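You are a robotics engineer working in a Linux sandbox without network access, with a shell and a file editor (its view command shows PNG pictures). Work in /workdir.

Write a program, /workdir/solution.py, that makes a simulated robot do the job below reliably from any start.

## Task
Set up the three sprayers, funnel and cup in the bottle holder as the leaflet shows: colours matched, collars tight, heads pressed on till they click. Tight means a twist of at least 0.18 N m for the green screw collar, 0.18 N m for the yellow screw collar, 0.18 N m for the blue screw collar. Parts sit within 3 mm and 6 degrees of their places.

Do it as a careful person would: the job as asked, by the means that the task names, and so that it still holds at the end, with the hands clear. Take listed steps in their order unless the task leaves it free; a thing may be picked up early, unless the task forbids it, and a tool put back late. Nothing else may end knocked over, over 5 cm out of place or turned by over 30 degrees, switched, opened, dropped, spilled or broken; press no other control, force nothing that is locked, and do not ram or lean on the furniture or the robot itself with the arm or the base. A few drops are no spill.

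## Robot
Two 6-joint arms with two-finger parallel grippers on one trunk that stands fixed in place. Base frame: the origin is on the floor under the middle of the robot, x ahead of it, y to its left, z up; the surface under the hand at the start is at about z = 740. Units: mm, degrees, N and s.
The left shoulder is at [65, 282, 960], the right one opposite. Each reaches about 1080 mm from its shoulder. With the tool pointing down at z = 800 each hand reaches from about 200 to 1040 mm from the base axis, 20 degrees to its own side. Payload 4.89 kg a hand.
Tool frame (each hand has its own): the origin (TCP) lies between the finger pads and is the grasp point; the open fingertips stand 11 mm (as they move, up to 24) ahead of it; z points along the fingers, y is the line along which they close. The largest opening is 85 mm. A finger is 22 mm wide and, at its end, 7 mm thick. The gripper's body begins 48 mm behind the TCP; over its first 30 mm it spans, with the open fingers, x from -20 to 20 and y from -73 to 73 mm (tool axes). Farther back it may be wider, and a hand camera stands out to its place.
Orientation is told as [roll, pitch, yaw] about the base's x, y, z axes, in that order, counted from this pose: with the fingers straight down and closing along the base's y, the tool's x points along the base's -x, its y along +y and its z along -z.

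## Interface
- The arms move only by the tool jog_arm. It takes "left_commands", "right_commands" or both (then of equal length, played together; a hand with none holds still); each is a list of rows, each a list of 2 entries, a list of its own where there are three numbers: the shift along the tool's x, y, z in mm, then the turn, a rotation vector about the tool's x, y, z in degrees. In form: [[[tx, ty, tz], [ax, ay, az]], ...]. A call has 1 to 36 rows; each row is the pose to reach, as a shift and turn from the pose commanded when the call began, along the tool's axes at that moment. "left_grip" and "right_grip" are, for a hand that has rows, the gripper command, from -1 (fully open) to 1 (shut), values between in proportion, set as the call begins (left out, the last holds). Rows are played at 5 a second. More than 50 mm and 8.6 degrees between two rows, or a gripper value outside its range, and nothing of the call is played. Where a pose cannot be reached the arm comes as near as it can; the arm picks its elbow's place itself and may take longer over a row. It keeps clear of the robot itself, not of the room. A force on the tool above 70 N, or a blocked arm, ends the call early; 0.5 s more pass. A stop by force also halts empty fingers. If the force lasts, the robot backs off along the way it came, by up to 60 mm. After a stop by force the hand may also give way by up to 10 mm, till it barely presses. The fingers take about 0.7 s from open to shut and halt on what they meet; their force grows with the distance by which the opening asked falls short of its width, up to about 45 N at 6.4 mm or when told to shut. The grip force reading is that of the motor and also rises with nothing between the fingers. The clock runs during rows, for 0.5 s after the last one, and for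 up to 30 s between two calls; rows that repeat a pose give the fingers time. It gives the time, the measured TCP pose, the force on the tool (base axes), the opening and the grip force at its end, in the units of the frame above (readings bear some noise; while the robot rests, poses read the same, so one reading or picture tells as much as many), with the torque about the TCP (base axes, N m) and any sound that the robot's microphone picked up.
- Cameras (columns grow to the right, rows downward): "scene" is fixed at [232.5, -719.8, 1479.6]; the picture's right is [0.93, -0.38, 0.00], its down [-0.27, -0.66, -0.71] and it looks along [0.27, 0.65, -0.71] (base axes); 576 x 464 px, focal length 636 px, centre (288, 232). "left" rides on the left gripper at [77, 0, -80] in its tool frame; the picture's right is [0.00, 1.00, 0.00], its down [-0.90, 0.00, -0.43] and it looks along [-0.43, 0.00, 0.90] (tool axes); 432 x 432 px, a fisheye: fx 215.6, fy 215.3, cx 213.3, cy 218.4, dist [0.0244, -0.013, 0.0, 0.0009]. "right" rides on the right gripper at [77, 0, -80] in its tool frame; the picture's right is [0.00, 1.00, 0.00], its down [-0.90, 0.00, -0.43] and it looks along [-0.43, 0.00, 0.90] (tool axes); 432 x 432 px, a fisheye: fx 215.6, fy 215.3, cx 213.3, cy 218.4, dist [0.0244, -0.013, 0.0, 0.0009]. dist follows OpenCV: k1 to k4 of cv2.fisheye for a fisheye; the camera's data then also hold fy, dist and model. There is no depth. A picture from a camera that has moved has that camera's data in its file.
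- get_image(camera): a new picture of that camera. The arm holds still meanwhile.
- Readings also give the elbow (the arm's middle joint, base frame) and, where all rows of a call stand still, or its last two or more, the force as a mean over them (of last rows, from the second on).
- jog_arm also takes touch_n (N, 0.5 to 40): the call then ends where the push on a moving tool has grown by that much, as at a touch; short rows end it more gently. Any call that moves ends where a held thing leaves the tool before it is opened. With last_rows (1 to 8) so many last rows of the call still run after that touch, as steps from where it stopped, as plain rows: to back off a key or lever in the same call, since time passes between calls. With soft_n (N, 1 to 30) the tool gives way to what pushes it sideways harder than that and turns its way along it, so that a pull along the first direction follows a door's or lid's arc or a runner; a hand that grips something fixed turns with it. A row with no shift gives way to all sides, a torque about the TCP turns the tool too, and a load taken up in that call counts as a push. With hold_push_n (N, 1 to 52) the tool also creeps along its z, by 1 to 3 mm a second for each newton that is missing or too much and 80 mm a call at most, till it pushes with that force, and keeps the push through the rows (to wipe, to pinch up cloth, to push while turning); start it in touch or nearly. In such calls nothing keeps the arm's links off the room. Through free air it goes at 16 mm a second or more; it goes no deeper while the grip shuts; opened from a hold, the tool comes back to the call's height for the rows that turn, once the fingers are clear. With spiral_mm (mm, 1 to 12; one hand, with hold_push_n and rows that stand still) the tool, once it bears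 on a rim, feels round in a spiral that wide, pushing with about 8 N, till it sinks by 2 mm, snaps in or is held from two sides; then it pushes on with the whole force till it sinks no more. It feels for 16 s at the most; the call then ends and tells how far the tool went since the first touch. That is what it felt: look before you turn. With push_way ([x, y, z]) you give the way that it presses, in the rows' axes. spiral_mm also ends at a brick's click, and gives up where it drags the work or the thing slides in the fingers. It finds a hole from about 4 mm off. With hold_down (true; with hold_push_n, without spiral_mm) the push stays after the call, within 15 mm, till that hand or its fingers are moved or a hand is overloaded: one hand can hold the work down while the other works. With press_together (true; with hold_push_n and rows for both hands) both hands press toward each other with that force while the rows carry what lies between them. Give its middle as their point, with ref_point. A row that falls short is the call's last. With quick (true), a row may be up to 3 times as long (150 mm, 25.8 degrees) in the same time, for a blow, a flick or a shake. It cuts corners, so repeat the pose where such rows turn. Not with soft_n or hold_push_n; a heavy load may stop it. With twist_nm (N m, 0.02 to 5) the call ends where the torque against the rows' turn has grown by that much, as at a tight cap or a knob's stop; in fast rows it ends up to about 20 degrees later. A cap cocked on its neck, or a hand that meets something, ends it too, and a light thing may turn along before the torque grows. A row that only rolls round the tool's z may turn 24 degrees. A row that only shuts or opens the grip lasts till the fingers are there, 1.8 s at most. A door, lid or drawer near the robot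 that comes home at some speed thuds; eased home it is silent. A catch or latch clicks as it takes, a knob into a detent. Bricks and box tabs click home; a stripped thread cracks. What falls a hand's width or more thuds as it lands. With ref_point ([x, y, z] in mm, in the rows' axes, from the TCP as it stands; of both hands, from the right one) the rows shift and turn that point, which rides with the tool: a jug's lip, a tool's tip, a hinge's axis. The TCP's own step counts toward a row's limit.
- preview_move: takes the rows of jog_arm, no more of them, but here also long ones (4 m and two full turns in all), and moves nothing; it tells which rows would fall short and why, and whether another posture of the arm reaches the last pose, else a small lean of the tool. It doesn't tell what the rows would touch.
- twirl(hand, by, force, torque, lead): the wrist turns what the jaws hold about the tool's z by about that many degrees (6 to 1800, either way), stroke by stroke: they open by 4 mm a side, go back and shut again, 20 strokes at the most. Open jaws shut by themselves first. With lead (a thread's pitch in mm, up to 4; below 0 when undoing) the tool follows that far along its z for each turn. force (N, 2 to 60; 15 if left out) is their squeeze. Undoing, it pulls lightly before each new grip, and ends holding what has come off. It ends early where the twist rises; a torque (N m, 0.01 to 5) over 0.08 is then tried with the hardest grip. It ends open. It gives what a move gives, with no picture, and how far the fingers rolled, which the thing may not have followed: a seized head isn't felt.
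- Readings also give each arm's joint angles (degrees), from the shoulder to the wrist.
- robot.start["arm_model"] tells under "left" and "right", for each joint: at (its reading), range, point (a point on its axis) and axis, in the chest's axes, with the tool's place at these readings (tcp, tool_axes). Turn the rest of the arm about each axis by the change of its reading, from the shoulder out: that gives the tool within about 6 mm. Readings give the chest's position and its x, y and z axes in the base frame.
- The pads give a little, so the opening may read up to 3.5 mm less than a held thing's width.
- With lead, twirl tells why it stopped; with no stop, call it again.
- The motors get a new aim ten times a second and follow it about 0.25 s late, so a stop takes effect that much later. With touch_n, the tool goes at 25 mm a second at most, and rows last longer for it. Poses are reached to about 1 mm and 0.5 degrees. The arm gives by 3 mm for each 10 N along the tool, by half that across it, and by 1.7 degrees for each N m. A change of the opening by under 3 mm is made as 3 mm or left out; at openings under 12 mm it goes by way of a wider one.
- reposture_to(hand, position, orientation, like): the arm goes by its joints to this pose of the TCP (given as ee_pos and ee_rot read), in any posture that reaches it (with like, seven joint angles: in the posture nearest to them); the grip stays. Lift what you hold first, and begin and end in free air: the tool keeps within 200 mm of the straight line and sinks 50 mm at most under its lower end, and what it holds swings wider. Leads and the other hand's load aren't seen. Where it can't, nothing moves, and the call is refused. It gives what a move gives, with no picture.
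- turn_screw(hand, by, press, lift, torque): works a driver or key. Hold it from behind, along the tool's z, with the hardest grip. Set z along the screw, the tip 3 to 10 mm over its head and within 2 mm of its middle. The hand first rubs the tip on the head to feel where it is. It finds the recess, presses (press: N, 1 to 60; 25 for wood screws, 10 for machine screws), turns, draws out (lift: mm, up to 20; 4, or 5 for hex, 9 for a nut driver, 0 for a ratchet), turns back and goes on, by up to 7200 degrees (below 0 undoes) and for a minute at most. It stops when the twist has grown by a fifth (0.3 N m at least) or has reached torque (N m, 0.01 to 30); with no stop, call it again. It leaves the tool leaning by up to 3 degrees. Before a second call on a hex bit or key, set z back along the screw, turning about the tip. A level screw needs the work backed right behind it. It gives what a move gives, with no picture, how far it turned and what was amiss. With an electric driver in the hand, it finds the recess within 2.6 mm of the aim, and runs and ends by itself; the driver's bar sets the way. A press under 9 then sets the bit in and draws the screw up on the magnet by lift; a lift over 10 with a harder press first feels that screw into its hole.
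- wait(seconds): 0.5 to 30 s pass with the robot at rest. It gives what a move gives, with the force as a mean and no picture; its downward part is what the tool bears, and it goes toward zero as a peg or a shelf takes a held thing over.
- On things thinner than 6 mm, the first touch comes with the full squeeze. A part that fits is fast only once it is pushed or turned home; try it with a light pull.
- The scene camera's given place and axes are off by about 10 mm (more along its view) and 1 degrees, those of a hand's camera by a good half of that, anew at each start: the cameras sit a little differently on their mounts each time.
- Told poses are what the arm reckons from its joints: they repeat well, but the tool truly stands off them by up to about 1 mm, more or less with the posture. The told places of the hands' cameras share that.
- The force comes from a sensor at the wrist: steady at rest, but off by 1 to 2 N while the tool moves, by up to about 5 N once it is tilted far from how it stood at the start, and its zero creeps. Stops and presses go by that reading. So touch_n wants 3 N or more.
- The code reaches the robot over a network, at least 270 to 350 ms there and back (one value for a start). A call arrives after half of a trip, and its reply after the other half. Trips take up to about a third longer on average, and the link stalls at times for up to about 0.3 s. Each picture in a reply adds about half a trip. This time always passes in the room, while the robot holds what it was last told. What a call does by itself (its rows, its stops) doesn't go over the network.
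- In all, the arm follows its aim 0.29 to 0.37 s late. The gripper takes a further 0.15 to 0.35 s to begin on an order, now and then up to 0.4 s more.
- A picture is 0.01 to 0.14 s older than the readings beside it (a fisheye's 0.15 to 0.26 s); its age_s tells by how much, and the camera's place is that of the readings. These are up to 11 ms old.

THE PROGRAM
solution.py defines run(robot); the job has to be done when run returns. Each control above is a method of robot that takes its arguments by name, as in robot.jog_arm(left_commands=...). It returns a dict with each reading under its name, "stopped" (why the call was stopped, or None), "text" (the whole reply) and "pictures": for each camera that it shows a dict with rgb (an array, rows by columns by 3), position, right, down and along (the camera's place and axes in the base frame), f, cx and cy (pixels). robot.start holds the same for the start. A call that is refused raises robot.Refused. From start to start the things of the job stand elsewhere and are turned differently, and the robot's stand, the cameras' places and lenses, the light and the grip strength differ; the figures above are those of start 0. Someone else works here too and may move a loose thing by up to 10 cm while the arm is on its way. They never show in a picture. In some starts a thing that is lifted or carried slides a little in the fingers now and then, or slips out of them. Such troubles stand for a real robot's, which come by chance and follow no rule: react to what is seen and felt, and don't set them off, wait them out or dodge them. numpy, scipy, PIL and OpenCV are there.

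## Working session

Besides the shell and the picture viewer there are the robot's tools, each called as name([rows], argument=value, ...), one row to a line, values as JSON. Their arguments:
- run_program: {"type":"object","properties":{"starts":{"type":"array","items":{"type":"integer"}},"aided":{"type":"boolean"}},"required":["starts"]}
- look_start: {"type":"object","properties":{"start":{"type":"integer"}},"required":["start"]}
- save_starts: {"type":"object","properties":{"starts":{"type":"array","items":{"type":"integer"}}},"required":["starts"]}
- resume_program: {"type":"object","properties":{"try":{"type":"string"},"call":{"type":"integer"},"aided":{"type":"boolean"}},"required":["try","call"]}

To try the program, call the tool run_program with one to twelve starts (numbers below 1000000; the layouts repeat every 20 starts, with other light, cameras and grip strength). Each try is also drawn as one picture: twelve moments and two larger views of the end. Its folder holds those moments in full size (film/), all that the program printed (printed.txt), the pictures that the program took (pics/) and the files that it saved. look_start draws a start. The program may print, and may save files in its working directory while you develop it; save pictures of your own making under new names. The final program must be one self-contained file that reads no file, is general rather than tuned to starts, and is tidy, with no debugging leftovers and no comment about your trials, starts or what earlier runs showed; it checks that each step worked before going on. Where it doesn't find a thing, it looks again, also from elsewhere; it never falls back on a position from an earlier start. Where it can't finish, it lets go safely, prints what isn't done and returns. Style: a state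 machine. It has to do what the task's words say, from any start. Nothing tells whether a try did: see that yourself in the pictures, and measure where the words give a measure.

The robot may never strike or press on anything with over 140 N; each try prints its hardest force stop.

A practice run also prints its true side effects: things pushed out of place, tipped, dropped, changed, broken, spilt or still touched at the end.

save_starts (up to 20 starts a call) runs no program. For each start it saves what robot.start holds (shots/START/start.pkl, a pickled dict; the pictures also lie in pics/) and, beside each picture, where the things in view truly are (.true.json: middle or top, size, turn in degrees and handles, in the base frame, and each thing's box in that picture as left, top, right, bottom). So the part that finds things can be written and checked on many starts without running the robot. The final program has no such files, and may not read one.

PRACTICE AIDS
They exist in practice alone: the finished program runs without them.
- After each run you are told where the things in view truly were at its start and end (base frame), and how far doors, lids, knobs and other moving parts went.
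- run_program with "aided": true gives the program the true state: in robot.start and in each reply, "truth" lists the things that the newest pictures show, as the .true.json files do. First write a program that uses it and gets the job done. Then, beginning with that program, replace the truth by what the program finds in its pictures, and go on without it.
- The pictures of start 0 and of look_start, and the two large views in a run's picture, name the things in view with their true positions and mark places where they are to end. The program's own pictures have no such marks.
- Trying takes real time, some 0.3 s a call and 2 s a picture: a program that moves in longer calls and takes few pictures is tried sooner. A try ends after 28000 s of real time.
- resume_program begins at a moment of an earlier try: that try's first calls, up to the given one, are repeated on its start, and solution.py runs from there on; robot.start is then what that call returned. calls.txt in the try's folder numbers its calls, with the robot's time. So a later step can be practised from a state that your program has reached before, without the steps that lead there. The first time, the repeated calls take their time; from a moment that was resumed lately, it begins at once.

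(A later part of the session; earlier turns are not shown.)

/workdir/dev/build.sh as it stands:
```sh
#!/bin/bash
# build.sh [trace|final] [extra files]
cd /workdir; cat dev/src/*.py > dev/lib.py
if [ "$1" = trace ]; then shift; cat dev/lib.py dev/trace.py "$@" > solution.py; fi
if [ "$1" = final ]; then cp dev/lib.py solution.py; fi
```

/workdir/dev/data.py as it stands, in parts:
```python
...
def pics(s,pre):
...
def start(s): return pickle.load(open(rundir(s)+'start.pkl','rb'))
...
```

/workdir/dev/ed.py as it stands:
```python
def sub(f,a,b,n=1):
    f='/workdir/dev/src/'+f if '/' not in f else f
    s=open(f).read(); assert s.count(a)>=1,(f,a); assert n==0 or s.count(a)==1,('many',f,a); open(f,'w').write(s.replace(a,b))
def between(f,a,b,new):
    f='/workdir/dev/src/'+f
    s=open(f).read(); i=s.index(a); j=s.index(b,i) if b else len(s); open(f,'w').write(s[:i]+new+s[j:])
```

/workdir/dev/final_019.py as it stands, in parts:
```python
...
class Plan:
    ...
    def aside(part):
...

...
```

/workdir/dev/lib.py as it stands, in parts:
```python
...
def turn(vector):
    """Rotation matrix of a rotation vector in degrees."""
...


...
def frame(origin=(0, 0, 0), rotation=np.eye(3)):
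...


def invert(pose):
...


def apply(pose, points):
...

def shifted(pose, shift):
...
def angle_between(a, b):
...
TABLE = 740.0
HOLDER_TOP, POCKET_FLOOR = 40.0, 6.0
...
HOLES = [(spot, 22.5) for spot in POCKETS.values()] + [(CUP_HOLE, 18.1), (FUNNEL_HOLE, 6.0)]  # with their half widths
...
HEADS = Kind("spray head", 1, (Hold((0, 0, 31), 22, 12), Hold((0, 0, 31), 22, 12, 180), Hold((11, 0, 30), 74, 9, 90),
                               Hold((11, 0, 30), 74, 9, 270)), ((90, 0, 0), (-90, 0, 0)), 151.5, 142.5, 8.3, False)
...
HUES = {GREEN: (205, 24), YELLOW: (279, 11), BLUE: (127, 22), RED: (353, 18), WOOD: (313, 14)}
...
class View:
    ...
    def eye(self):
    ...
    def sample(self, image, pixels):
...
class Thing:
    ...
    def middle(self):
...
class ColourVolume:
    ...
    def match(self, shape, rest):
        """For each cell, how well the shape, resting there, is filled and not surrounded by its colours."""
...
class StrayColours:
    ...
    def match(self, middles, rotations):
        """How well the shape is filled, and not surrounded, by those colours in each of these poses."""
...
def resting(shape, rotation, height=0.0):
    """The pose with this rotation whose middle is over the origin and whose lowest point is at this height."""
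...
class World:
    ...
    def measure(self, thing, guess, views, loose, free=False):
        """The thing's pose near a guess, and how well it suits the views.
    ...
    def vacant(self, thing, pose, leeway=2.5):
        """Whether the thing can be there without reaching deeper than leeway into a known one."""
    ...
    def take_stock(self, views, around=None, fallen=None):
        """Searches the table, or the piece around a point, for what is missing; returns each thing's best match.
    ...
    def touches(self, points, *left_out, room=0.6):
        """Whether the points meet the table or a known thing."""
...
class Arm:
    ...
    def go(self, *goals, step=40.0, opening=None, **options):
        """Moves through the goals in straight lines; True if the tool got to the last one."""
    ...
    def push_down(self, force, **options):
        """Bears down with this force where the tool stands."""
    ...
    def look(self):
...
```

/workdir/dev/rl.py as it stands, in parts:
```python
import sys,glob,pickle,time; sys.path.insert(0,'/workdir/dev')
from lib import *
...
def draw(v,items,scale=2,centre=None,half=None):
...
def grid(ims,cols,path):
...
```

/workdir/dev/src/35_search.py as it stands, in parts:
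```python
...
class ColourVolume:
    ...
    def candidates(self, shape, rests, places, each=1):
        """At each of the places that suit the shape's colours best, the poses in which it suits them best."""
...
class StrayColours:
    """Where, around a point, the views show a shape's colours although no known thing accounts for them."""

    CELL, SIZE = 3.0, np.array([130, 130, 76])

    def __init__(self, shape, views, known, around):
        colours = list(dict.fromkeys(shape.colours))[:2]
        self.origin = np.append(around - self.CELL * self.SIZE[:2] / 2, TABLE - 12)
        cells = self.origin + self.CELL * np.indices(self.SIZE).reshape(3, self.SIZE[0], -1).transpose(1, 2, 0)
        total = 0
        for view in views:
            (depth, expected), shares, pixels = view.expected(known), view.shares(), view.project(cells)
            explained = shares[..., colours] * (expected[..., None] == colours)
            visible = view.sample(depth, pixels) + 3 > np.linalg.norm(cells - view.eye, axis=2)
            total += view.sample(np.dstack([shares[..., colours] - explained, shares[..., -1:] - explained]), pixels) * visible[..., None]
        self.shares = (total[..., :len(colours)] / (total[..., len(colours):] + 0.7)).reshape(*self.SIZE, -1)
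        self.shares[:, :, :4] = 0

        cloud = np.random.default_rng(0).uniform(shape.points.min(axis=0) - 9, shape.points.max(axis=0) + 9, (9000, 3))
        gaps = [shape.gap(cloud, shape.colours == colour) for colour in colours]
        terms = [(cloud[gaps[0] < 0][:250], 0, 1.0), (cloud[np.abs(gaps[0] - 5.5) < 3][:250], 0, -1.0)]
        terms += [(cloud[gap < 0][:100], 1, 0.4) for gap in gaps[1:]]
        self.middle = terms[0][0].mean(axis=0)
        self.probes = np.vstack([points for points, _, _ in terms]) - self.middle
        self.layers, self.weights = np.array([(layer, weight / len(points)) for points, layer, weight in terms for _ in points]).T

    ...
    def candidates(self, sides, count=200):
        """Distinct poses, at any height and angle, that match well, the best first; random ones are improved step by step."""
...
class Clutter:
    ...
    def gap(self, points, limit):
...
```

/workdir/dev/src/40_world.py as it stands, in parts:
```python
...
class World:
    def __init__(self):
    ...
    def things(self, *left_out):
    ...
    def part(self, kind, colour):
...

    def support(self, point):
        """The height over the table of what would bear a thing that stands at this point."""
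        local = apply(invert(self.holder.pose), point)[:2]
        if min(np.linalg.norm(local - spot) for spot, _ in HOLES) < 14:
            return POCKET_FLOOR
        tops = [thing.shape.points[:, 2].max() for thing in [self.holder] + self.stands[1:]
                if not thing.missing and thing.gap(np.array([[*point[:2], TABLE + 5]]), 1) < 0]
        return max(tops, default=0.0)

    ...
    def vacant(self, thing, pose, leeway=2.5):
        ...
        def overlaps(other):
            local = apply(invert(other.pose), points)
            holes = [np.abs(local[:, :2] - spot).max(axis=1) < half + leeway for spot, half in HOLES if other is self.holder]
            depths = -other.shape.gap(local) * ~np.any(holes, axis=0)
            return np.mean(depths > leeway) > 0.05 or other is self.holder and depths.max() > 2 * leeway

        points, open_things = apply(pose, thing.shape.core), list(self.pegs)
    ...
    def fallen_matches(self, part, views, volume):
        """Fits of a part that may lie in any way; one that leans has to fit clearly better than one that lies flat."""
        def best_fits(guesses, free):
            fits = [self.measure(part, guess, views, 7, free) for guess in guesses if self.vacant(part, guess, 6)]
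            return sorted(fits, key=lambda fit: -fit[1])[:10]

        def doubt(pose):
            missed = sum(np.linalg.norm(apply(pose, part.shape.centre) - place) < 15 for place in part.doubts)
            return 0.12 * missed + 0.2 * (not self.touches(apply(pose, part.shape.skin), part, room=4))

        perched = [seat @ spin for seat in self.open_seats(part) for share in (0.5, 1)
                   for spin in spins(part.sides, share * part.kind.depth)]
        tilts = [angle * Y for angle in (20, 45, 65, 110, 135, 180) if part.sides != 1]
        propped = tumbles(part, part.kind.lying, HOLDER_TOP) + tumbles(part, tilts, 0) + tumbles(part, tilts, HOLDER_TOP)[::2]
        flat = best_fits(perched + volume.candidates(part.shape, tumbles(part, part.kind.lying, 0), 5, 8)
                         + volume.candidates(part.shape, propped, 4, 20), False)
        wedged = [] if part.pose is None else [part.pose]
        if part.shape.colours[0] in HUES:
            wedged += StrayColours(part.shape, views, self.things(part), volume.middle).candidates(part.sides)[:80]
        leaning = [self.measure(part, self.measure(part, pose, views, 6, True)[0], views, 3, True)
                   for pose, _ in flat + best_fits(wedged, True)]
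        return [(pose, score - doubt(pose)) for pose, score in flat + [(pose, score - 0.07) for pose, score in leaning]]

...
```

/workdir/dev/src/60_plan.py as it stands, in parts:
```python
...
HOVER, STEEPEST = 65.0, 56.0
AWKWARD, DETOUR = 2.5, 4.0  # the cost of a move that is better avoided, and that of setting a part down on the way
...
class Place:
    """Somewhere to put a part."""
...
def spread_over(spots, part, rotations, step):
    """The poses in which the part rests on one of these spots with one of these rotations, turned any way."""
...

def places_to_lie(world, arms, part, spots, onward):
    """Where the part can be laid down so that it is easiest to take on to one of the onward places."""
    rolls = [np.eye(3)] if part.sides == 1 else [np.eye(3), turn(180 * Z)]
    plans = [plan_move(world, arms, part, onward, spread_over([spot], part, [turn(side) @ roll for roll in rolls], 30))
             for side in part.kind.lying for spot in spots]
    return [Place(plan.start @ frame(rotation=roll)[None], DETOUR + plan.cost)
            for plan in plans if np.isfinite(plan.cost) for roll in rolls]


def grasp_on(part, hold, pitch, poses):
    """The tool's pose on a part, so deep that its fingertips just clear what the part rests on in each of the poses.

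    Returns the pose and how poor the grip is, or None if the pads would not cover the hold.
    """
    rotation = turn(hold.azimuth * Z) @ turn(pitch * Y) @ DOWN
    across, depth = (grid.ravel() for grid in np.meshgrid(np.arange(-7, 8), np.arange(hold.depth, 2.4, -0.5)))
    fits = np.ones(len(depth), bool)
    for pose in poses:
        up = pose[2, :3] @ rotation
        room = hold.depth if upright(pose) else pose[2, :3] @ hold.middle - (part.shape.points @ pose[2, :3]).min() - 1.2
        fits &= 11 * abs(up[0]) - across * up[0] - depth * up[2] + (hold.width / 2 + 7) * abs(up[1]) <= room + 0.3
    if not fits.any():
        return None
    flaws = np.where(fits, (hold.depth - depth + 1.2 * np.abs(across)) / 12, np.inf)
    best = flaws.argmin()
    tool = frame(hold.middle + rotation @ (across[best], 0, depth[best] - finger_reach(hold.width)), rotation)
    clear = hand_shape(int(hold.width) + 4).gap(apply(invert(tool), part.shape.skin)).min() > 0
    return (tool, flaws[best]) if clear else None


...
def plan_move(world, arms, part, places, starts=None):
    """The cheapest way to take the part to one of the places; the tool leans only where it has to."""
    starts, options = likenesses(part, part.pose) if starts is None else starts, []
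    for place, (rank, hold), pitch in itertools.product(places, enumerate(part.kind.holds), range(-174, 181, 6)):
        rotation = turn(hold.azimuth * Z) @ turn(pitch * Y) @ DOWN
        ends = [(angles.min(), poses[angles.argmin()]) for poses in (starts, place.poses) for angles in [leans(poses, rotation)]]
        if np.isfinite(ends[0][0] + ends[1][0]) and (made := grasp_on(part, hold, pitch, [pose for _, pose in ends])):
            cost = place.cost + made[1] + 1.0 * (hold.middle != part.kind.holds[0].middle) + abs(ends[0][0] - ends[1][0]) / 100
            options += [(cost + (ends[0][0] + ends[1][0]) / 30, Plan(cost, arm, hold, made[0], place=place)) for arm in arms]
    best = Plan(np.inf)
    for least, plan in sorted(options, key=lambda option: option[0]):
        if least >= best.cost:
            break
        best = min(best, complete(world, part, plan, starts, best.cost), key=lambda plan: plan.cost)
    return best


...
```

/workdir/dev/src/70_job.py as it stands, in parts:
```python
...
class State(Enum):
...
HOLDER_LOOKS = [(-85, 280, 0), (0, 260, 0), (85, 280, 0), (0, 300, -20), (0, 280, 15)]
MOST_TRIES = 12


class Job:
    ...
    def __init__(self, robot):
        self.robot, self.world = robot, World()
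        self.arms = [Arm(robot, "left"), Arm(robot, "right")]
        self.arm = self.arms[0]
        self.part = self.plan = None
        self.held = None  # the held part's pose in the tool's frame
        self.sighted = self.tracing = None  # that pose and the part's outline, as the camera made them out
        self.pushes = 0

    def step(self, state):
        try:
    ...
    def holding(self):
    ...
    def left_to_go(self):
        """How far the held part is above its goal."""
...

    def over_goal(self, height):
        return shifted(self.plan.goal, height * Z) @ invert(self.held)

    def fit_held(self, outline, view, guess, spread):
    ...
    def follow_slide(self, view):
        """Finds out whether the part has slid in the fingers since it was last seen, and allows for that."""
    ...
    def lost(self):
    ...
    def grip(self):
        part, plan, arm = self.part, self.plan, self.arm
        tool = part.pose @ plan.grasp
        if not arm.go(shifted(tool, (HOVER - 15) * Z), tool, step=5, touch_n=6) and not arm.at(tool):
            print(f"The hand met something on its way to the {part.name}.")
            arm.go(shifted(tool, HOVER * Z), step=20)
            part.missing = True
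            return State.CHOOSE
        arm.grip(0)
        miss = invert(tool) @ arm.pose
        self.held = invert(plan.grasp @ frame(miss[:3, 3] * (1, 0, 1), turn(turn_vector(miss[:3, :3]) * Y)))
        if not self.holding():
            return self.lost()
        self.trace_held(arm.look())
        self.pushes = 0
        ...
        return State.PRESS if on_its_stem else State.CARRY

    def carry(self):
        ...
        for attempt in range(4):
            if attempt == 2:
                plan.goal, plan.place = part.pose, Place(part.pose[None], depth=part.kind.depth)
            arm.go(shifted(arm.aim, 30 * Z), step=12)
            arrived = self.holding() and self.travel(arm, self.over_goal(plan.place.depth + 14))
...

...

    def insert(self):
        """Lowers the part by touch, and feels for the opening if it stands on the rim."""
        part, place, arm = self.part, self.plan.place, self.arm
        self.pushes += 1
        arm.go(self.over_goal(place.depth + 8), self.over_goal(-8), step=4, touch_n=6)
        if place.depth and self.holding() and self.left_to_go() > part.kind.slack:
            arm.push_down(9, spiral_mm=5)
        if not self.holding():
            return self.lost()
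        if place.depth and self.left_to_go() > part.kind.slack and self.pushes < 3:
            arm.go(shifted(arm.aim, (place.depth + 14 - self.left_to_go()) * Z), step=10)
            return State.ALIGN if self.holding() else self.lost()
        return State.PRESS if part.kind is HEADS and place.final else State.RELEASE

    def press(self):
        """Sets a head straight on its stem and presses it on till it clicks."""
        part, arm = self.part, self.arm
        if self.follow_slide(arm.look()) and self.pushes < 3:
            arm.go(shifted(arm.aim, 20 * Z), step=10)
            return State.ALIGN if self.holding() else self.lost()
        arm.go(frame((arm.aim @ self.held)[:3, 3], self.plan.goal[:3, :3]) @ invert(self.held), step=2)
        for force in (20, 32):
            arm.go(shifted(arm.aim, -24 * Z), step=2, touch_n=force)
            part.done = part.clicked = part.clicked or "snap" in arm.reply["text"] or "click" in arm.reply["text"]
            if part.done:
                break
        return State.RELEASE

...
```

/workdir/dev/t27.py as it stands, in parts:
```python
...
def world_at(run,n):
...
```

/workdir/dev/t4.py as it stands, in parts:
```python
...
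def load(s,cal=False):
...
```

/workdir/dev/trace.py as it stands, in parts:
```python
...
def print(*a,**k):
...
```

```bash
cd /workdir/dev; export OMP_NUM_THREADS=1; python - <<'E'
from ed import *
sub('35_search.py','''    """Where, around a point, the views show a shape's colours although no known thing accounts for them."""
''','''    """Where, around a point, the views show a shape's colours although no known thing accounts for them.

    hollow tells which points lie in the holes of known things, into which the views may see.
    """
''')
sub('35_search.py','def __init__(self, shape, views, known, around):','def __init__(self, shape, views, known, hollow, around):')
sub('35_search.py','''        total = 0
        for view in views:
            (depth''','''        total, in_holes = 0, hollow(cells)
        for view in views:
            (depth''')
sub('35_search.py','visible = view.sample(depth, pixels) + 3 > np.linalg.norm(cells - view.eye, axis=2)','visible = in_holes | (view.sample(depth, pixels) + 3 > np.linalg.norm(cells - view.eye, axis=2))')
sub('40_world.py','StrayColours(part.shape, views, self.things(part), volume.middle).candidates(part.sides)[:80]','StrayColours(part.shape, views, self.things(part), self.over_hole, volume.middle).candidates(part.sides)[:80]')
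sub('40_world.py','''            local = apply(invert(other.pose), points)
            holes = [np.abs(local[:, :2] - spot).max(axis=1) < half + leeway for spot, half in HOLES if other is self.holder]
            depths = -other.shape.gap(local) * ~np.any(holes, axis=0)
            return np.mean(depths > leeway) > 0.05 or other is self.holder and depths.max() > 2 * leeway
''','''            depths = -other.shape.gap(apply(invert(other.pose), points))
            if other is self.holder:
                return np.any((depths > 1.5 * leeway) & ~self.over_hole(points, leeway))
            return np.mean(depths > leeway) > 0.05
''')
sub('40_world.py','''    def support(self, point):
        """The height over the table of what would bear a thing that stands at this point."""
        local = apply(invert(self.holder.pose), point)[:2]
        if min(np.linalg.norm(local - spot) for spot, _ in HOLES) < 14:
            return POCKET_FLOOR
''','''    def over_hole(self, points, leeway=0.0):
        """Which points lie, seen from above, in one of the holder's holes."""
        local = apply(invert(self.holder.pose), points)[..., :2]
        return np.any([np.abs(local - spot).max(axis=-1) < half + leeway for spot, half in HOLES], axis=0)

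    def support(self, point):
        """The height over the table of what would bear a thing that stands at this point."""
        if self.over_hole(point):
            return POCKET_FLOOR
''')
sub('35_search.py','in_holes = 0, hollow(cells)','in_holes = 0, hollow(cells) & (cells[..., 2] < TABLE + HOLDER_TOP)')
E
bash build.sh; (OUT=/workdir/v/b.png python t28.py "021_start4:blue screw collar:0" "021_start4:blue screw collar:1" > /tmp/a1.txt 2>&1 &) ; python t28.py "021_start10:funnel:-1" "021_start4:blue neck ring:0"; sleep 20; cat /tmp/a1.txt;  python story.py ../runs/021_start4 "blue screw collar" 325 | cut -c1-170 | head -30; python story.py ../runs/021_start10 "blue bottle" | cut -c1-170 | head -40
```

```text
021_start10:funnel:-1 2 [37, 38, 39, 40, 41, 42, 43, 44] score 0.72 (array([693., -94., 744.]), 29) truth [([668.0, -76.0, 784.0], -71.0, 134)] 37s
   no plan
021_start4:blue neck ring:0 3 [188, 189, 190, 191, 192, 193, 194, 195] score 0.53 (array([692., -40., 788.]), 78) truth [([672.0, -50.0, 794.0], 107.0, 104)] 39s
   blue neck ring cost 3.95 right [0 0 6] 35 leans [24, 54] place 0.0 [679. -40. 844.] tilt 0 heading -60 0
021_start4:blue screw collar:0 3 [110, 111, 112, 113, 114, 115, 116, 117] score 0.55 (array([ 704., -168.,  751.]), 174) truth [([708.0, -171.0, 757.0], 178.0, 116)] 41s
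   blue screw collar cost 12.14 right [ 0  0 14] 33 leans [42, 54] place 7.6 [ 410. -282.  757.] tilt 90 heading 61 -90
021_start4:blue screw collar:1 3 [122, 123, 124, 125, 126, 127, 128, 129] score 0.56 (array([ 409., -281.,  763.]), 90) truth [([410.0, -281.0, 762.0], 0.0, 90)] 41s
   blue screw collar cost 3.61 right [ 0  0 14] 33 leans [48, 42] place 0.0 [679. -40. 864.] tilt 0 heading 30 0
325 CHECK  believed [676.4 -40. 881.6] tilt 0 MISSING truth [708.0,-171.0,757.0] yaw 178.0 tilt 116
342 SEARC  believed [ 703.2 -161.6 763.7] tilt 59 truth [708.0,-171.0,757.0] yaw 178.0 tilt 116
342 CHOOS  plan 13.05 right pick [ 711.3 -173.4 770.9] hold [ 0 0 14] 33 leans [51,18] place 7.612536841095893 [ 410. -282.4 756.6] tilt 59
346 APPRO  believed [ 703.7 -161.4 763.7] tilt 59 truth [708.0,-171.0,757.0] yaw 178.0 tilt 116
353 ALIGN  believed [ 409. -298.5 771.2] tilt 90 truth [411.0,-280.0,768.0] yaw 0.0 tilt 88
354 INSER  #354 jog_arm right 7  [410.1,-291.2,776.6] [-0.2,17.9,90.1] F [0.4,0.5,-1.0] op 34.1 STOP TOUCH
357 CHECK  believed [ 410. -300.8 756.6] tilt 90 MISSING truth [410.0,-281.0,762.0] yaw 0.0 tilt 90
375 SEARC  believed [ 408.2 -281. 762.8] tilt 90 truth [410.0,-281.0,762.0] yaw 0.0 tilt 90
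375 CHOOS  plan 3.63 right pick [ 408. -268.9 776.7] hold [ 0 0 14] 33 leans [48,42] place 0.0 [678.7 -40.1 864. ] tilt 90
377 APPRO  believed [ 408.5 -280.6 762.8] tilt 90 truth [410.0,-281.0,762.0] yaw 0.0 tilt 90
384 ALIGN  PRINT The has slid in the fingers.
384 ALIGN  believed [679.3 -39.3 900.2] tilt 22 truth [679.0,-40.0,908.0] yaw -33.0 tilt 48
385 INSER  #385 jog_arm right 12  [657.7,-51.5,914.3] [-0.3,-63.1,30.3] F [1.0,-1.0,1.6] op 32.8 STOP TOUCH
389 CHECK  believed [676.4 -39.9 881.6] tilt 0 MISSING truth [692.0,-41.0,790.0] yaw -74.0 tilt 104
407 SEARC  believed [686.3 -44.9 802. ] tilt 2 truth [692.0,-41.0,790.0] yaw -74.0 tilt 104
407 CHOOS  PRINT GAVE UP the cannot be brought to its place
139 CHOOS  plan 0.62 left pick [795.1 274. 827.7] hold [ 0 0 80] 44 leans [6,6] place 0.0 [680.5 -91.1 746. ] tilt 0
142 APPRO  believed [795.7 274.8 801.1] tilt 0 truth [795.0,276.0,800.0] yaw 162.0 tilt 0
148 CARRY DROPPED 16/27 [687.5 -69.4 890.1]
148 CARRY  PRINT The is not in the fingers.
167 SEARC  believed [768.2 -34.5 761.8] tilt 90 truth [770.0,-32.0,762.0] yaw 169.0 tilt 90
167 CHOOS  plan 8.43 right pick [764.5 -53.7 767.9] hold [ 0 0 80] 44 leans [0,0] place 7.416329549789294 [ 410. -139.5 761.9] tilt 90
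172 APPRO  believed [770.6 -32.4 761.8] tilt 90 truth [770.0,-32.0,762.0] yaw 169.0 tilt 90
179 ALIGN  believed [ 410.2 -200.6 776.1] tilt 90 truth [410.0,-199.0,776.0] yaw -180.0 tilt 90
180 INSER  #180 jog_arm right 7  [410.4,-219.1,768.1] [0.1,0.0,90.0] F [-0.3,0.3,0.8] op 42.0 STOP TOUCH
183 CHECK  believed [ 410.4 -199.9 761.9] tilt 90 MISSING truth [410.0,-199.0,762.0] yaw -180.0 tilt 90
192 SEARC  believed [ 410.2 -200.2 761.9] tilt 90 truth [410.0,-199.0,762.0] yaw -180.0 tilt 90
192 CHOOS  plan 3.42 right pick [ 410.3 -227.2 768.7] hold [ 0 0 80] 44 leans [48,42] place 0.0 [680.5 -91.1 746. ] tilt 90
196 APPRO  believed [ 410.1 -200.2 761.9] tilt 90 truth [410.0,-199.0,762.0] yaw -180.0 tilt 90
203 ALIGN  believed [681.4 -91.9 854.1] tilt 0 truth [680.0,-91.0,853.0] yaw -90.0 tilt 0
204 INSER  #204 jog_arm right 15  [673.7,-91.8,879.4] [-0.3,-41.8,0.1] F [-0.1,-0.3,-0.2] op 42.0 STOP TOUCH
207 ALIGN  believed [684.4 -92.4 851.5] tilt 0 truth [683.0,-92.0,851.0] yaw -86.0 tilt 1
208 INSER  #208 jog_arm right 15  [674.7,-91.4,879.1] [-0.5,-42.4,2.0] F [-0.9,0.1,-0.2] op 42.0 STOP TOUCH
211 ALIGN  PRINT The has slid in the fingers.
211 ALIGN  believed [685.1 -98.3 851. ] tilt 2 truth [685.0,-97.0,850.0] yaw -85.0 tilt 2
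212 INSER  #212 jog_arm right 16  [673.6,-92.5,878.0] [-0.5,-43.7,1.1] F [0.1,-1.4,0.6] op 42.0 STOP TOUCH
216 CHECK  believed [679.7 -90.5 806.5] tilt 0 MISSING truth [764.0,-132.0,763.0] yaw 148.0 tilt 90
233 SEARC  believed [ 764.4 -133.5 761.5] tilt 90 truth [764.0,-132.0,762.0] yaw -117.0 tilt 90
233 CHOOS  plan 6.27 left pick [ 763.4 -134.9 771.3] hold [ 0 0 50] 44 leans [42,48] place 0.0 [680.5 -91.1 746. ] tilt 90
237 APPRO  believed [ 763.7 -131.7 761.5] tilt 90 truth [764.0,-132.0,762.0] yaw -117.0 tilt 90
238 GRIP  #238 jog_arm left 14  [764.3,-133.0,774.5] [0.1,41.8,56.3] F [0.4,-1.4,-0.3] op 58.8 STOP TOUCH
244 ALIGN  believed [680.5 -91.1 854.3] tilt 0 truth [680.0,-91.0,853.0] yaw 0.0 tilt 0
245 INSER  #245 jog_arm left 15  [667.9,-91.3,851.5] [-0.4,-48.0,0.3] F [-0.5,-4.0,-0.7] op 42.0 STOP TOUCH
248 ALIGN  believed [685.3 -83.8 851.4] tilt 1 truth [685.0,-83.0,850.0] yaw -4.0 tilt 1
249 INSER  #249 jog_arm left 16  [671.1,-85.9,849.8] [0.3,-48.9,-2.7] F [-0.2,-3.3,-0.4] op 42.0 STOP TOUCH
252 ALIGN  believed [687.8 -91.4 851.4] tilt 1 truth [688.0,-91.0,850.0] yaw -3.0 tilt 1
253 INSER  #253 jog_arm left 16  [671.6,-91.4,849.8] [-0.4,-48.9,-1.6] F [-0.4,-3.0,-1.5] op 42.0 STOP TOUCH
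257 CHECK  believed [681.4 -89.9 806.5] tilt 0 MISSING truth [759.0,-94.0,780.0] yaw 180.0 tilt 120
274 SEARC  believed [757.7 -94.8 782.9] tilt 120 truth [759.0,-94.0,780.0] yaw 180.0 tilt 120
274 CHOOS  plan 8.73 right pick [775.8 -96.4 778.9] hold [ 0 0 80] 44 leans [13,18] place 7.416329549789294 [ 410. -139.5 761.9] tilt 120
278 APPRO  believed [759.3 -95. 782.9] tilt 120 truth [759.0,-94.0,780.0] yaw 180.0 tilt 120
284 ALIGN  believed [ 410.2 -200.7 776.7] tilt 90 truth [409.0,-201.0,775.0] yaw -88.0 tilt 90
285 INSER  #285 jog_arm right 7  [409.5,-216.7,769.7] [-0.2,-17.9,-89.9] F [0.1,0.9,2.3] op 42.0 STOP TOUCH
288 CHECK  believed [ 410.1 -201.4 761.9] tilt 90 MISSING truth [409.0,-201.0,762.0] yaw 90.0 tilt 90
296 SEARC  believed [ 409.9 -201.8 761.7] tilt 90 truth [409.0,-201.0,762.0] yaw 90.0 tilt 90
296 CHOOS  plan 3.42 right pick [ 409.7 -228.8 768.4] hold [ 0 0 80] 44 leans [48,42] place 0.0 [680.5 -91.1 746. ] tilt 90
```

```bash
cd /workdir/dev; export OMP_NUM_THREADS=1; cat > mkbench.py <<'E'
# mkbench.py RUN...: saves each search for a part that is not upright (with truth) as a case
from t27 import *
os.makedirs('cache/bench',exist_ok=True)
for run in sys.argv[1:]:
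    R=pickle.load(open(run+'/pics.pkl','rb')); seen=[]
    for i,r in enumerate(R):
        if r['state']!='SEARCH' or (R[i-1]['state']=='SEARCH' and R[i-1]['part']==r['part']): continue
        name=r['part']; idx=[]
        for k in range(i,min(i+8,len(R))):
            if R[k]['state']!='SEARCH' or R[k]['part']!=name: break
            idx.append(k)
        tn='dip tube' if 'tube' in name else {'funnel':'small red funnel','cup':'dosing cup'}.get(name,name)
        tr=[t for k in idx for t in R[k]['truth'] or [] if t['name']==tn and (tn!='dip tube' or t.get('tilt',0)>5)]
        if not tr: continue
        t=tr[-1]; c=np.array(t['centre'])
        if any(n==name and np.linalg.norm(c-d)<8 for n,d in seen): continue
        seen.append((name,c))
        V,_,W=world_at(run,r['n']); part=[p for p in W.parts if p.name==name]
        if not part or part[0].pose is None: continue
        part=part[0]; part.tries=1; part.missing=True
        if np.linalg.norm((part.middle-c)[:2])>215: continue
        pickle.dump(dict(W=W,name=name,views=[V[k] for k in idx],centre=c,tilt=t.get('tilt',0)),open('cache/bench/%s_%03d.pkl'%(run.split('/')[-1],i),'wb'))
        print(run.split('/')[-1],i,name,c,t.get('tilt'),len(idx),flush=True)
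E
python mkbench.py ../runs/018_* ../runs/021_* 2>&1 | awk '{print}' | wc -l; ls cache/bench | wc -l; du -sh cache/bench
```

```text
120
120
1.7G	cache/bench
```

```bash
cd /workdir/dev; export OMP_NUM_THREADS=1; cat > bench.py <<'E'
# bench.py TAG k n [pattern]: runs take_stock on the k-th n-th of the cases, keeps all matches
from rl import *
import os
tag,k,n=sys.argv[1],int(sys.argv[2]),int(sys.argv[3]); os.makedirs('cache/'+tag,exist_ok=True)
def right(part,pose,C):
    tilt=angle_between(pose[:3,2],Z); lo,hi=(f(apply(pose,part.shape.points),axis=0) for f in (np.min,np.max))
    d=min(np.linalg.norm(apply(pose,part.shape.centre)-C['centre']),np.linalg.norm((lo+hi)/2-C['centre']))
    return d<5.5 and min(abs(tilt-C['tilt']),abs(180-tilt-C['tilt']) if part.kind.name=='neck ring' else 99)<13
def load(f):
    C=pickle.load(open(f,'rb')); W=World(); W0=C['W']; old={t.name:t for t in [W0.holder]+W0.stands+W0.parts}
    W.parts=[p for p in W.parts if p.name in old]
    for t in [W.holder]+W.stands+W.parts:
        t.pose,t.missing=old[t.name].pose,old[t.name].missing
        if t in W.parts: t.done,t.tries=old[t.name].done,old[t.name].tries
    W.pegs,W.leaflets,W.clutter=W0.pegs,W0.leaflets,W0.clutter
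    return C,W,[p for p in W.parts if p.name==C['name']][0]
if __name__=='__main__':
  fs=sorted(glob.glob('cache/bench/*.pkl'))
  if len(sys.argv)>4: fs=[f for f in fs if any(a in f for a in sys.argv[4:])]
  for f in fs[k::n]:
    C,W,part=load(f); t=time.time(); kept=[]; fm=W.fallen_matches
    W.fallen_matches=lambda *a: kept.extend(fm(*a)) or kept
    pose,score=W.take_stock(C['views'],part.middle,part).get(part,(None,0))
    ok=pose is not None and right(part,part.pose if not part.missing else pose,C)
    print(os.path.basename(f)[:-4],C['name'],C['centre'],C['tilt'],len(C['views']),'OK' if ok else 'WRONG','%.2f'%score,'' if ok or pose is None else (apply(pose,part.shape.centre).round().tolist(),round(angle_between(pose[:3,2],Z))),'among' if any(right(part,p,C) for p,_ in kept) else '','%.0fs'%(time.time()-t),flush=True)
    pickle.dump(kept,open('cache/%s/%s'%(tag,os.path.basename(f)),'wb'))
E
mkdir -p /tmp/libA; cp lib.py rl.py bench.py /tmp/libA/; sed -i "s#sys.path.insert(0,'/workdir/dev')#sys.path.insert(0,'/tmp/libA')#" /tmp/libA/rl.py
for k in 0 1; do nohup python /tmp/libA/bench.py A $k 2 > /tmp/benchA$k.txt 2>&1 & done; sleep 60; cat /tmp/benchA?.txt
```

```text
018_start0_024 funnel [516. -64. 771.] 0 8 OK 0.89   1s
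018_start0_068 blue neck ring [623. 112. 785.] 0 4 OK 0.88   1s
018_start0_102 blue dip tube [ 752. -167.  748.] 86 8 OK 0.76  among 26s
018_start0_132 yellow screw collar [680.   0. 880.] 0 4 OK 0.83   2s
018_start0_146 blue screw collar [680. -90. 880.] 0 4 OK 0.79   1s
018_start0_042 green bottle [500. 159. 762.] 90 8 OK 0.84  among 51s
018_start0_078 green neck ring [780. 138. 745.] 180 8 OK 0.92   1s
```

```bash
cd /workdir/dev; python - <<'E'
from ed import *
f='70_job.py'
sub(f,'''MOST_TRIES = 12
''','''AIM_OFFSETS = [(0, 0, 0), (1.5, 0, 0), (-1.5, 0, 0), (0, 1.5, 0), (0, -1.5, 0)]  # for one try after another
MOST_TRIES = 12
''')
sub(f,'''        self.pushes = 0

    def step''','''        self.misses = 0  # how often the held part has come down on the rim

    def step''')
sub(f,'''    def over_goal(self, height):
        return shifted(self.plan.goal, height * Z) @ invert(self.held)
''','''    def on_rim(self):
        return self.plan.place.depth and self.holding() and self.left_to_go() > self.part.kind.slack

    def over_goal(self, height):
        return shifted(self.plan.goal, height * Z + AIM_OFFSETS[self.misses]) @ invert(self.held)

    def turn_back(self):
        """Makes the place from which the part was taken its goal."""
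        plan, self.misses = self.plan, 0
        plan.goal, plan.place = plan.start, Place(plan.start[None], depth=self.part.kind.depth)

    def draw_out(self):
        """Lifts the part out of its place, to aim anew."""
        self.arm.go(shifted(self.arm.aim, (self.plan.place.depth + 14 - self.left_to_go()) * Z), step=10)
        return State.ALIGN if self.holding() else self.lost()
''')
sub(f,'''            arm.go(shifted(tool, HOVER * Z), step=20)
            part.missing = True
''','''            arm.go(shifted(tool, HOVER * Z), step=20)
            arm.barred.append(tool)
            part.missing = True
''')
sub(f,'''        self.pushes = 0
        on_its_stem''','''        plan.start, self.misses = part.pose, 0
        on_its_stem''')
sub(f,'''                plan.goal, plan.place = part.pose, Place(part.pose[None], depth=part.kind.depth)
''','''                self.turn_back()
''')
between(f,'    def insert(self):','        arm.go(frame((arm.aim @ self.held)','''    def insert(self):
        """Lowers the part by touch; if it stands on the rim it feels for the opening, and then aims a little aside."""
        place, arm = self.plan.place, self.arm
        arm.go(self.over_goal(place.depth + 8), self.over_goal(-8), step=4, touch_n=6)
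        if self.on_rim():
            arm.go(self.over_goal(-8), step=4, touch_n=6)
        if self.on_rim():
            arm.push_down(9, spiral_mm=5)
            if not arm.reply["stopped"] and not self.on_rim():
                arm.go(self.over_goal(self.left_to_go()), step=2)  # takes off the sideways load
        if not self.holding():
            return self.lost()
        if self.on_rim() and self.misses + 1 < len(AIM_OFFSETS):
            self.misses += 1
            return self.draw_out()
        if self.on_rim() and place.final:
            self.turn_back()
            return State.CARRY
        return State.PRESS if self.part.kind is HEADS and place.final else State.RELEASE

    def press(self):
        """Sets a head straight on its stem and presses it on till it clicks."""
        part, arm = self.part, self.arm
        if self.follow_slide(arm.look()) and part.tries < MOST_TRIES / 2:
            part.tries += 1
            return self.draw_out()
''')
f='60_plan.py'
sub(f,'''            cost = place.cost + made[1] + 1.0 * (hold.middle != part.kind.holds[0].middle) + abs(ends[0][0] - ends[1][0]) / 100
''','''            cost = place.cost + made[1] + 1.0 * (hold.middle != part.kind.holds[0].middle) + abs(ends[0][0] - ends[1][0]) / 100
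            cost += 1.5 * DETOUR * (place.final and ends[1][0] > 25)  # a part goes in best from an upright hand
''')
between(f,'def places_to_lie(','def grasp_on(','''def places_to_lie(world, arms, part, spots, onward):
    """Where the part can be laid down so that it is easiest to take on to one of the onward places.

    A head need not be laid quite flat: it tips onto its side by itself.
    """
    rolls = [np.eye(3)] if part.kind is HEADS else [np.eye(3), turn(180 * Z)]
    plans = [plan_move(world, arms, part, onward, spread_over([spot], part, [turn(side) @ roll for roll in rolls], 30))
             for side in part.kind.lying for spot in spots]
    turns = [turn(angle * X) for angle in (0, -30, 30)] if part.kind is HEADS else rolls
    return [Place(frame((*apply(plan.start, part.shape.centre)[:2], TABLE)) @ resting(part.shape, plan.start[:3, :3] @ rotation)[None],
                  DETOUR + plan.cost + index / 2 * (part.kind is HEADS))
            for plan in plans if np.isfinite(plan.cost) for index, rotation in enumerate(turns)]


''')
E
bash build.sh; export OMP_NUM_THREADS=1; python t27.py "021_start8:464:green spray head"; cat /tmp/benchA?.txt | grep -c OK; grep -h WRONG /tmp/benchA?.txt
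```

```text
021_start8:464:green spray head [430. 139. 768.] tilt 173 x [ 0.5   0.86 -0.12] z [-0.06 -0.1  -0.99] missing False holder [700.  49. 760.]
   green spray head cost 17.19 left [11  0 30] 74 leans [14, 48] place 13.2 [433. 156. 770.] tilt 120 heading -150 -60
   4s
13
```

```bash
cd /workdir/dev; python - <<'E'
from ed import *
sub('60_plan.py','''    return [Place(frame((*apply(plan.start, part.shape.centre)[:2], TABLE)) @ resting(part.shape, plan.start[:3, :3] @ rotation)[None],
                  DETOUR + plan.cost + index / 2 * (part.kind is HEADS))
            for plan in plans if np.isfinite(plan.cost) for index, rotation in enumerate(turns)]
''','''    return [Place(spread_over([spot], part, [plan.start[:3, :3] @ rotation], 360), DETOUR + plan.cost)
            for spot, plan in plans if np.isfinite(plan.cost) for rotation in turns]
''')
sub('60_plan.py','''    plans = [plan_move(world, arms, part, onward, spread_over([spot], part, [turn(side) @ roll for roll in rolls], 30))
             for side in part.kind.lying for spot in spots]
''','''    plans = [(spot, plan_move(world, arms, part, onward, spread_over([spot], part, [turn(side) @ roll for roll in rolls], 30)))
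             for side in part.kind.lying for spot in spots]
''')
E
bash build.sh; sleep 570; cat /tmp/benchA?.txt | grep -c OK; grep -h WRONG /tmp/benchA?.txt
```

```text
63
021_start10_091 blue bottle [759. -94. 780.] 120 8 WRONG 0.41 ([760.0, -95.0, 788.0], 128) among 34s
021_start14_231 yellow screw collar [ 617. -148.  812.] 60 8 WRONG 0.48 ([617.0, -148.0, 821.0], 113) among 20s
```

```bash
sleep 575; cat /tmp/benchA?.txt | grep -c OK; grep -h WRONG /tmp/benchA?.txt
```

```text
93
021_start10_091 blue bottle [759. -94. 780.] 120 8 WRONG 0.41 ([760.0, -95.0, 788.0], 128) among 34s
021_start14_231 yellow screw collar [ 617. -148.  812.] 60 8 WRONG 0.48 ([617.0, -148.0, 821.0], 113) among 20s
021_start3_056 green bottle [780.  90. 775.] 77 8 WRONG 0.61 ([780.0, 91.0, 769.0], 84)  55s
021_start4_110 blue screw collar [ 708. -171.  757.] 116 8 WRONG 0.55 ([704.0, -168.0, 751.0], 174) among 40s
021_start4_134 blue screw collar [692. -41. 790.] 104 8 WRONG 0.58 ([683.0, -47.0, 801.0], 23)  40s
021_start4_188 blue neck ring [672. -50. 794.] 104 8 WRONG 0.53 ([692.0, -40.0, 788.0], 78)  41s
021_start16_183 yellow spray head [641.  64. 807.] 174 8 WRONG 0.24 ([623.0, 52.0, 772.0], 88)  52s
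```

```bash
sleep 400; pgrep -f bench.py; cat /tmp/benchA?.txt | grep -c OK; grep -h WRONG /tmp/benchA?.txt | sort
```

```text
109
021_start10_091 blue bottle [759. -94. 780.] 120 8 WRONG 0.41 ([760.0, -95.0, 788.0], 128) among 34s
021_start14_231 yellow screw collar [ 617. -148.  812.] 60 8 WRONG 0.48 ([617.0, -148.0, 821.0], 113) among 20s
021_start16_183 yellow spray head [641.  64. 807.] 174 8 WRONG 0.24 ([623.0, 52.0, 772.0], 88)  52s
021_start3_056 green bottle [780.  90. 775.] 77 8 WRONG 0.61 ([780.0, 91.0, 769.0], 84)  55s
021_start4_110 blue screw collar [ 708. -171.  757.] 116 8 WRONG 0.55 ([704.0, -168.0, 751.0], 174) among 40s
021_start4_134 blue screw collar [692. -41. 790.] 104 8 WRONG 0.58 ([683.0, -47.0, 801.0], 23)  40s
021_start4_156 blue bottle [628. -72. 808.] 104 8 WRONG 0.44 ([584.0, -88.0, 779.0], 171)  51s
021_start4_188 blue neck ring [672. -50. 794.] 104 8 WRONG 0.53 ([692.0, -40.0, 788.0], 78)  41s
021_start4_196 blue dip tube [638. -65. 798.] 97 8 WRONG 0.18 ([662.0, -50.0, 809.0], 65)  28s
021_start4_364 blue neck ring [517. 187. 761.] 90 8 WRONG 0.57 ([533.0, 197.0, 762.0], 76)  37s
021_start8_139 green spray head [694.  70. 807.] 174 8 WRONG 0.29 ([691.0, 65.0, 812.0], 90)  50s
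```

```bash
cd /workdir/dev; export OMP_NUM_THREADS=1; grep -h "start10_0[23]" /tmp/benchA?.txt; cat > t29.py <<'E'
# t29.py case...: the fit at the true pose against the best wrong ones
from bench0 import *
ims=[]
for c in sys.argv[1:]:
    C,W,part=load('cache/bench/%s.pkl'%c); views=C['views']
    rots=[turn(y*Z)@turn(C['tilt']*Y)@turn(s*Z) for y in range(0,360,20) for s in (range(0,360//part.sides,30) if part.sides else [0])]
    gs=[]
    for r in rots:
        p=part.shape.points@r.T; gs.append(frame(C['centre']-r@part.shape.centre,r))
    fits=sorted([W.measure(part,g,views,5,True) for g in gs],key=lambda f:-f[1])[:5]
    fits=[W.measure(part,W.measure(part,p,views,4,True)[0],views,3,True) for p,_ in fits]
    pose,s=max(fits,key=lambda f:f[1]); st=StrayColours(part.shape,views,W.things(part),W.over_hole,part.middle[:2]) if part.shape.colours[0] in HUES else None
    m=lambda p:'stray %.2f'%st.match(apply(p,st.middle)[None],p[None,:3,:3])[0] if st else ''
    print(c,part.name,'true fit',apply(pose,part.shape.centre).round(),round(angle_between(pose[:3,2],Z)),'%.2f'%s,'vacant',W.vacant(part,pose),'touch',W.touches(apply(pose,part.shape.skin),part,room=4),m(pose))
    kept=[f for f in pickle.load(open('cache/A/%s.pkl'%c,'rb')) if W.vacant(part,f[0])]
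    for p,s in sorted(kept,key=lambda f:-f[1])[:2]: print('      ',apply(p,part.shape.centre).round(),round(angle_between(p[:3,2],Z)),'%.2f'%s,m(p))
    ims+=[draw(v,[(part.shape,pose)],2,C['centre'],60) for v in views[1:8]]; ims+=[ims[-1]*0]*(-len(ims)%7)
    pickle.dump(pose,open('cache/true_%s.pkl'%c,'wb'))
grid(ims,7,os.environ.get('OUT','/workdir/v/a.png'))
E
sed -n '/^def right/,/^if __name/p' bench.py | head -n -1 | (echo "from rl import *"; echo "import os"; cat) > bench0.py
(OUT=/workdir/v/b.png python t29.py 021_start16_183 021_start8_139 021_start4_156 021_start3_056 > /tmp/a1.txt 2>&1 &); python t29.py 021_start14_231 021_start4_110 021_start4_134 021_start4_188 021_start4_196 021_start4_364; sleep 100; cat /tmp/a1.txt
```

```text
021_start10_028 funnel [664. -74. 782.] 120 8 OK 0.71  among 26s
021_start14_231 yellow screw collar true fit [ 618. -147.  813.] 58 0.94 vacant False touch True stray 0.54
       [ 617. -148.  821.] 113 0.48 stray 0.86
       [ 654. -106.  801.] 20 0.42 stray 0.38
021_start4_110 blue screw collar true fit [ 707. -171.  758.] 115 0.71 vacant True touch True stray 0.44
       [ 704. -168.  751.] 174 0.55 stray 0.45
       [ 704. -168.  751.] 174 0.54 stray 0.40
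021_start4_134 blue screw collar true fit [690. -40. 791.] 106 0.82 vacant False touch True stray 0.08
       [683. -47. 801.] 23 0.58 stray -0.13
       [685. -42. 803.] 14 0.53 stray -0.10
021_start4_188 blue neck ring true fit [671. -49. 795.] 99 0.48 vacant True touch True stray 0.16
       [692. -40. 788.] 78 0.53 stray 0.43
       [692. -40. 788.] 78 0.53 stray 0.43
021_start4_196 blue dip tube true fit [637. -64. 798.] 97 0.17 vacant True touch True 
       [662. -50. 809.] 65 0.18 
       [640. -78. 772.] 110 0.18 
021_start4_364 blue neck ring true fit [517. 188. 762.] 95 0.61 vacant True touch True stray 0.19
       [533. 197. 762.] 76 0.57 stray 0.42
       [533. 198. 762.] 77 0.55 stray 0.49
021_start16_183 yellow spray head true fit [640.  64. 807.] 172 0.74 vacant True touch True stray 0.48
       [623.  52. 772.] 88 0.24 stray 0.50
       [647.  64. 809.] 90 0.21 stray 0.60
021_start8_139 green spray head true fit [694.  69. 809.] 173 0.78 vacant True touch True stray 0.57
       [691.  65. 812.] 90 0.29 stray 0.64
       [677.  76. 792.] 90 0.27 stray 0.39
021_start4_156 blue bottle true fit [626. -72. 809.] 105 0.67 vacant True touch True stray 0.25
       [584. -88. 779.] 171 0.44 stray 0.42
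       [585. -87. 781.] 172 0.44 stray 0.41
021_start3_056 green bottle true fit [780.  91. 775.] 77 0.88 vacant True touch True stray 0.36
       [780.  91. 769.] 84 0.61 stray 0.36
       [780.  91. 769.] 84 0.60 stray 0.36
```

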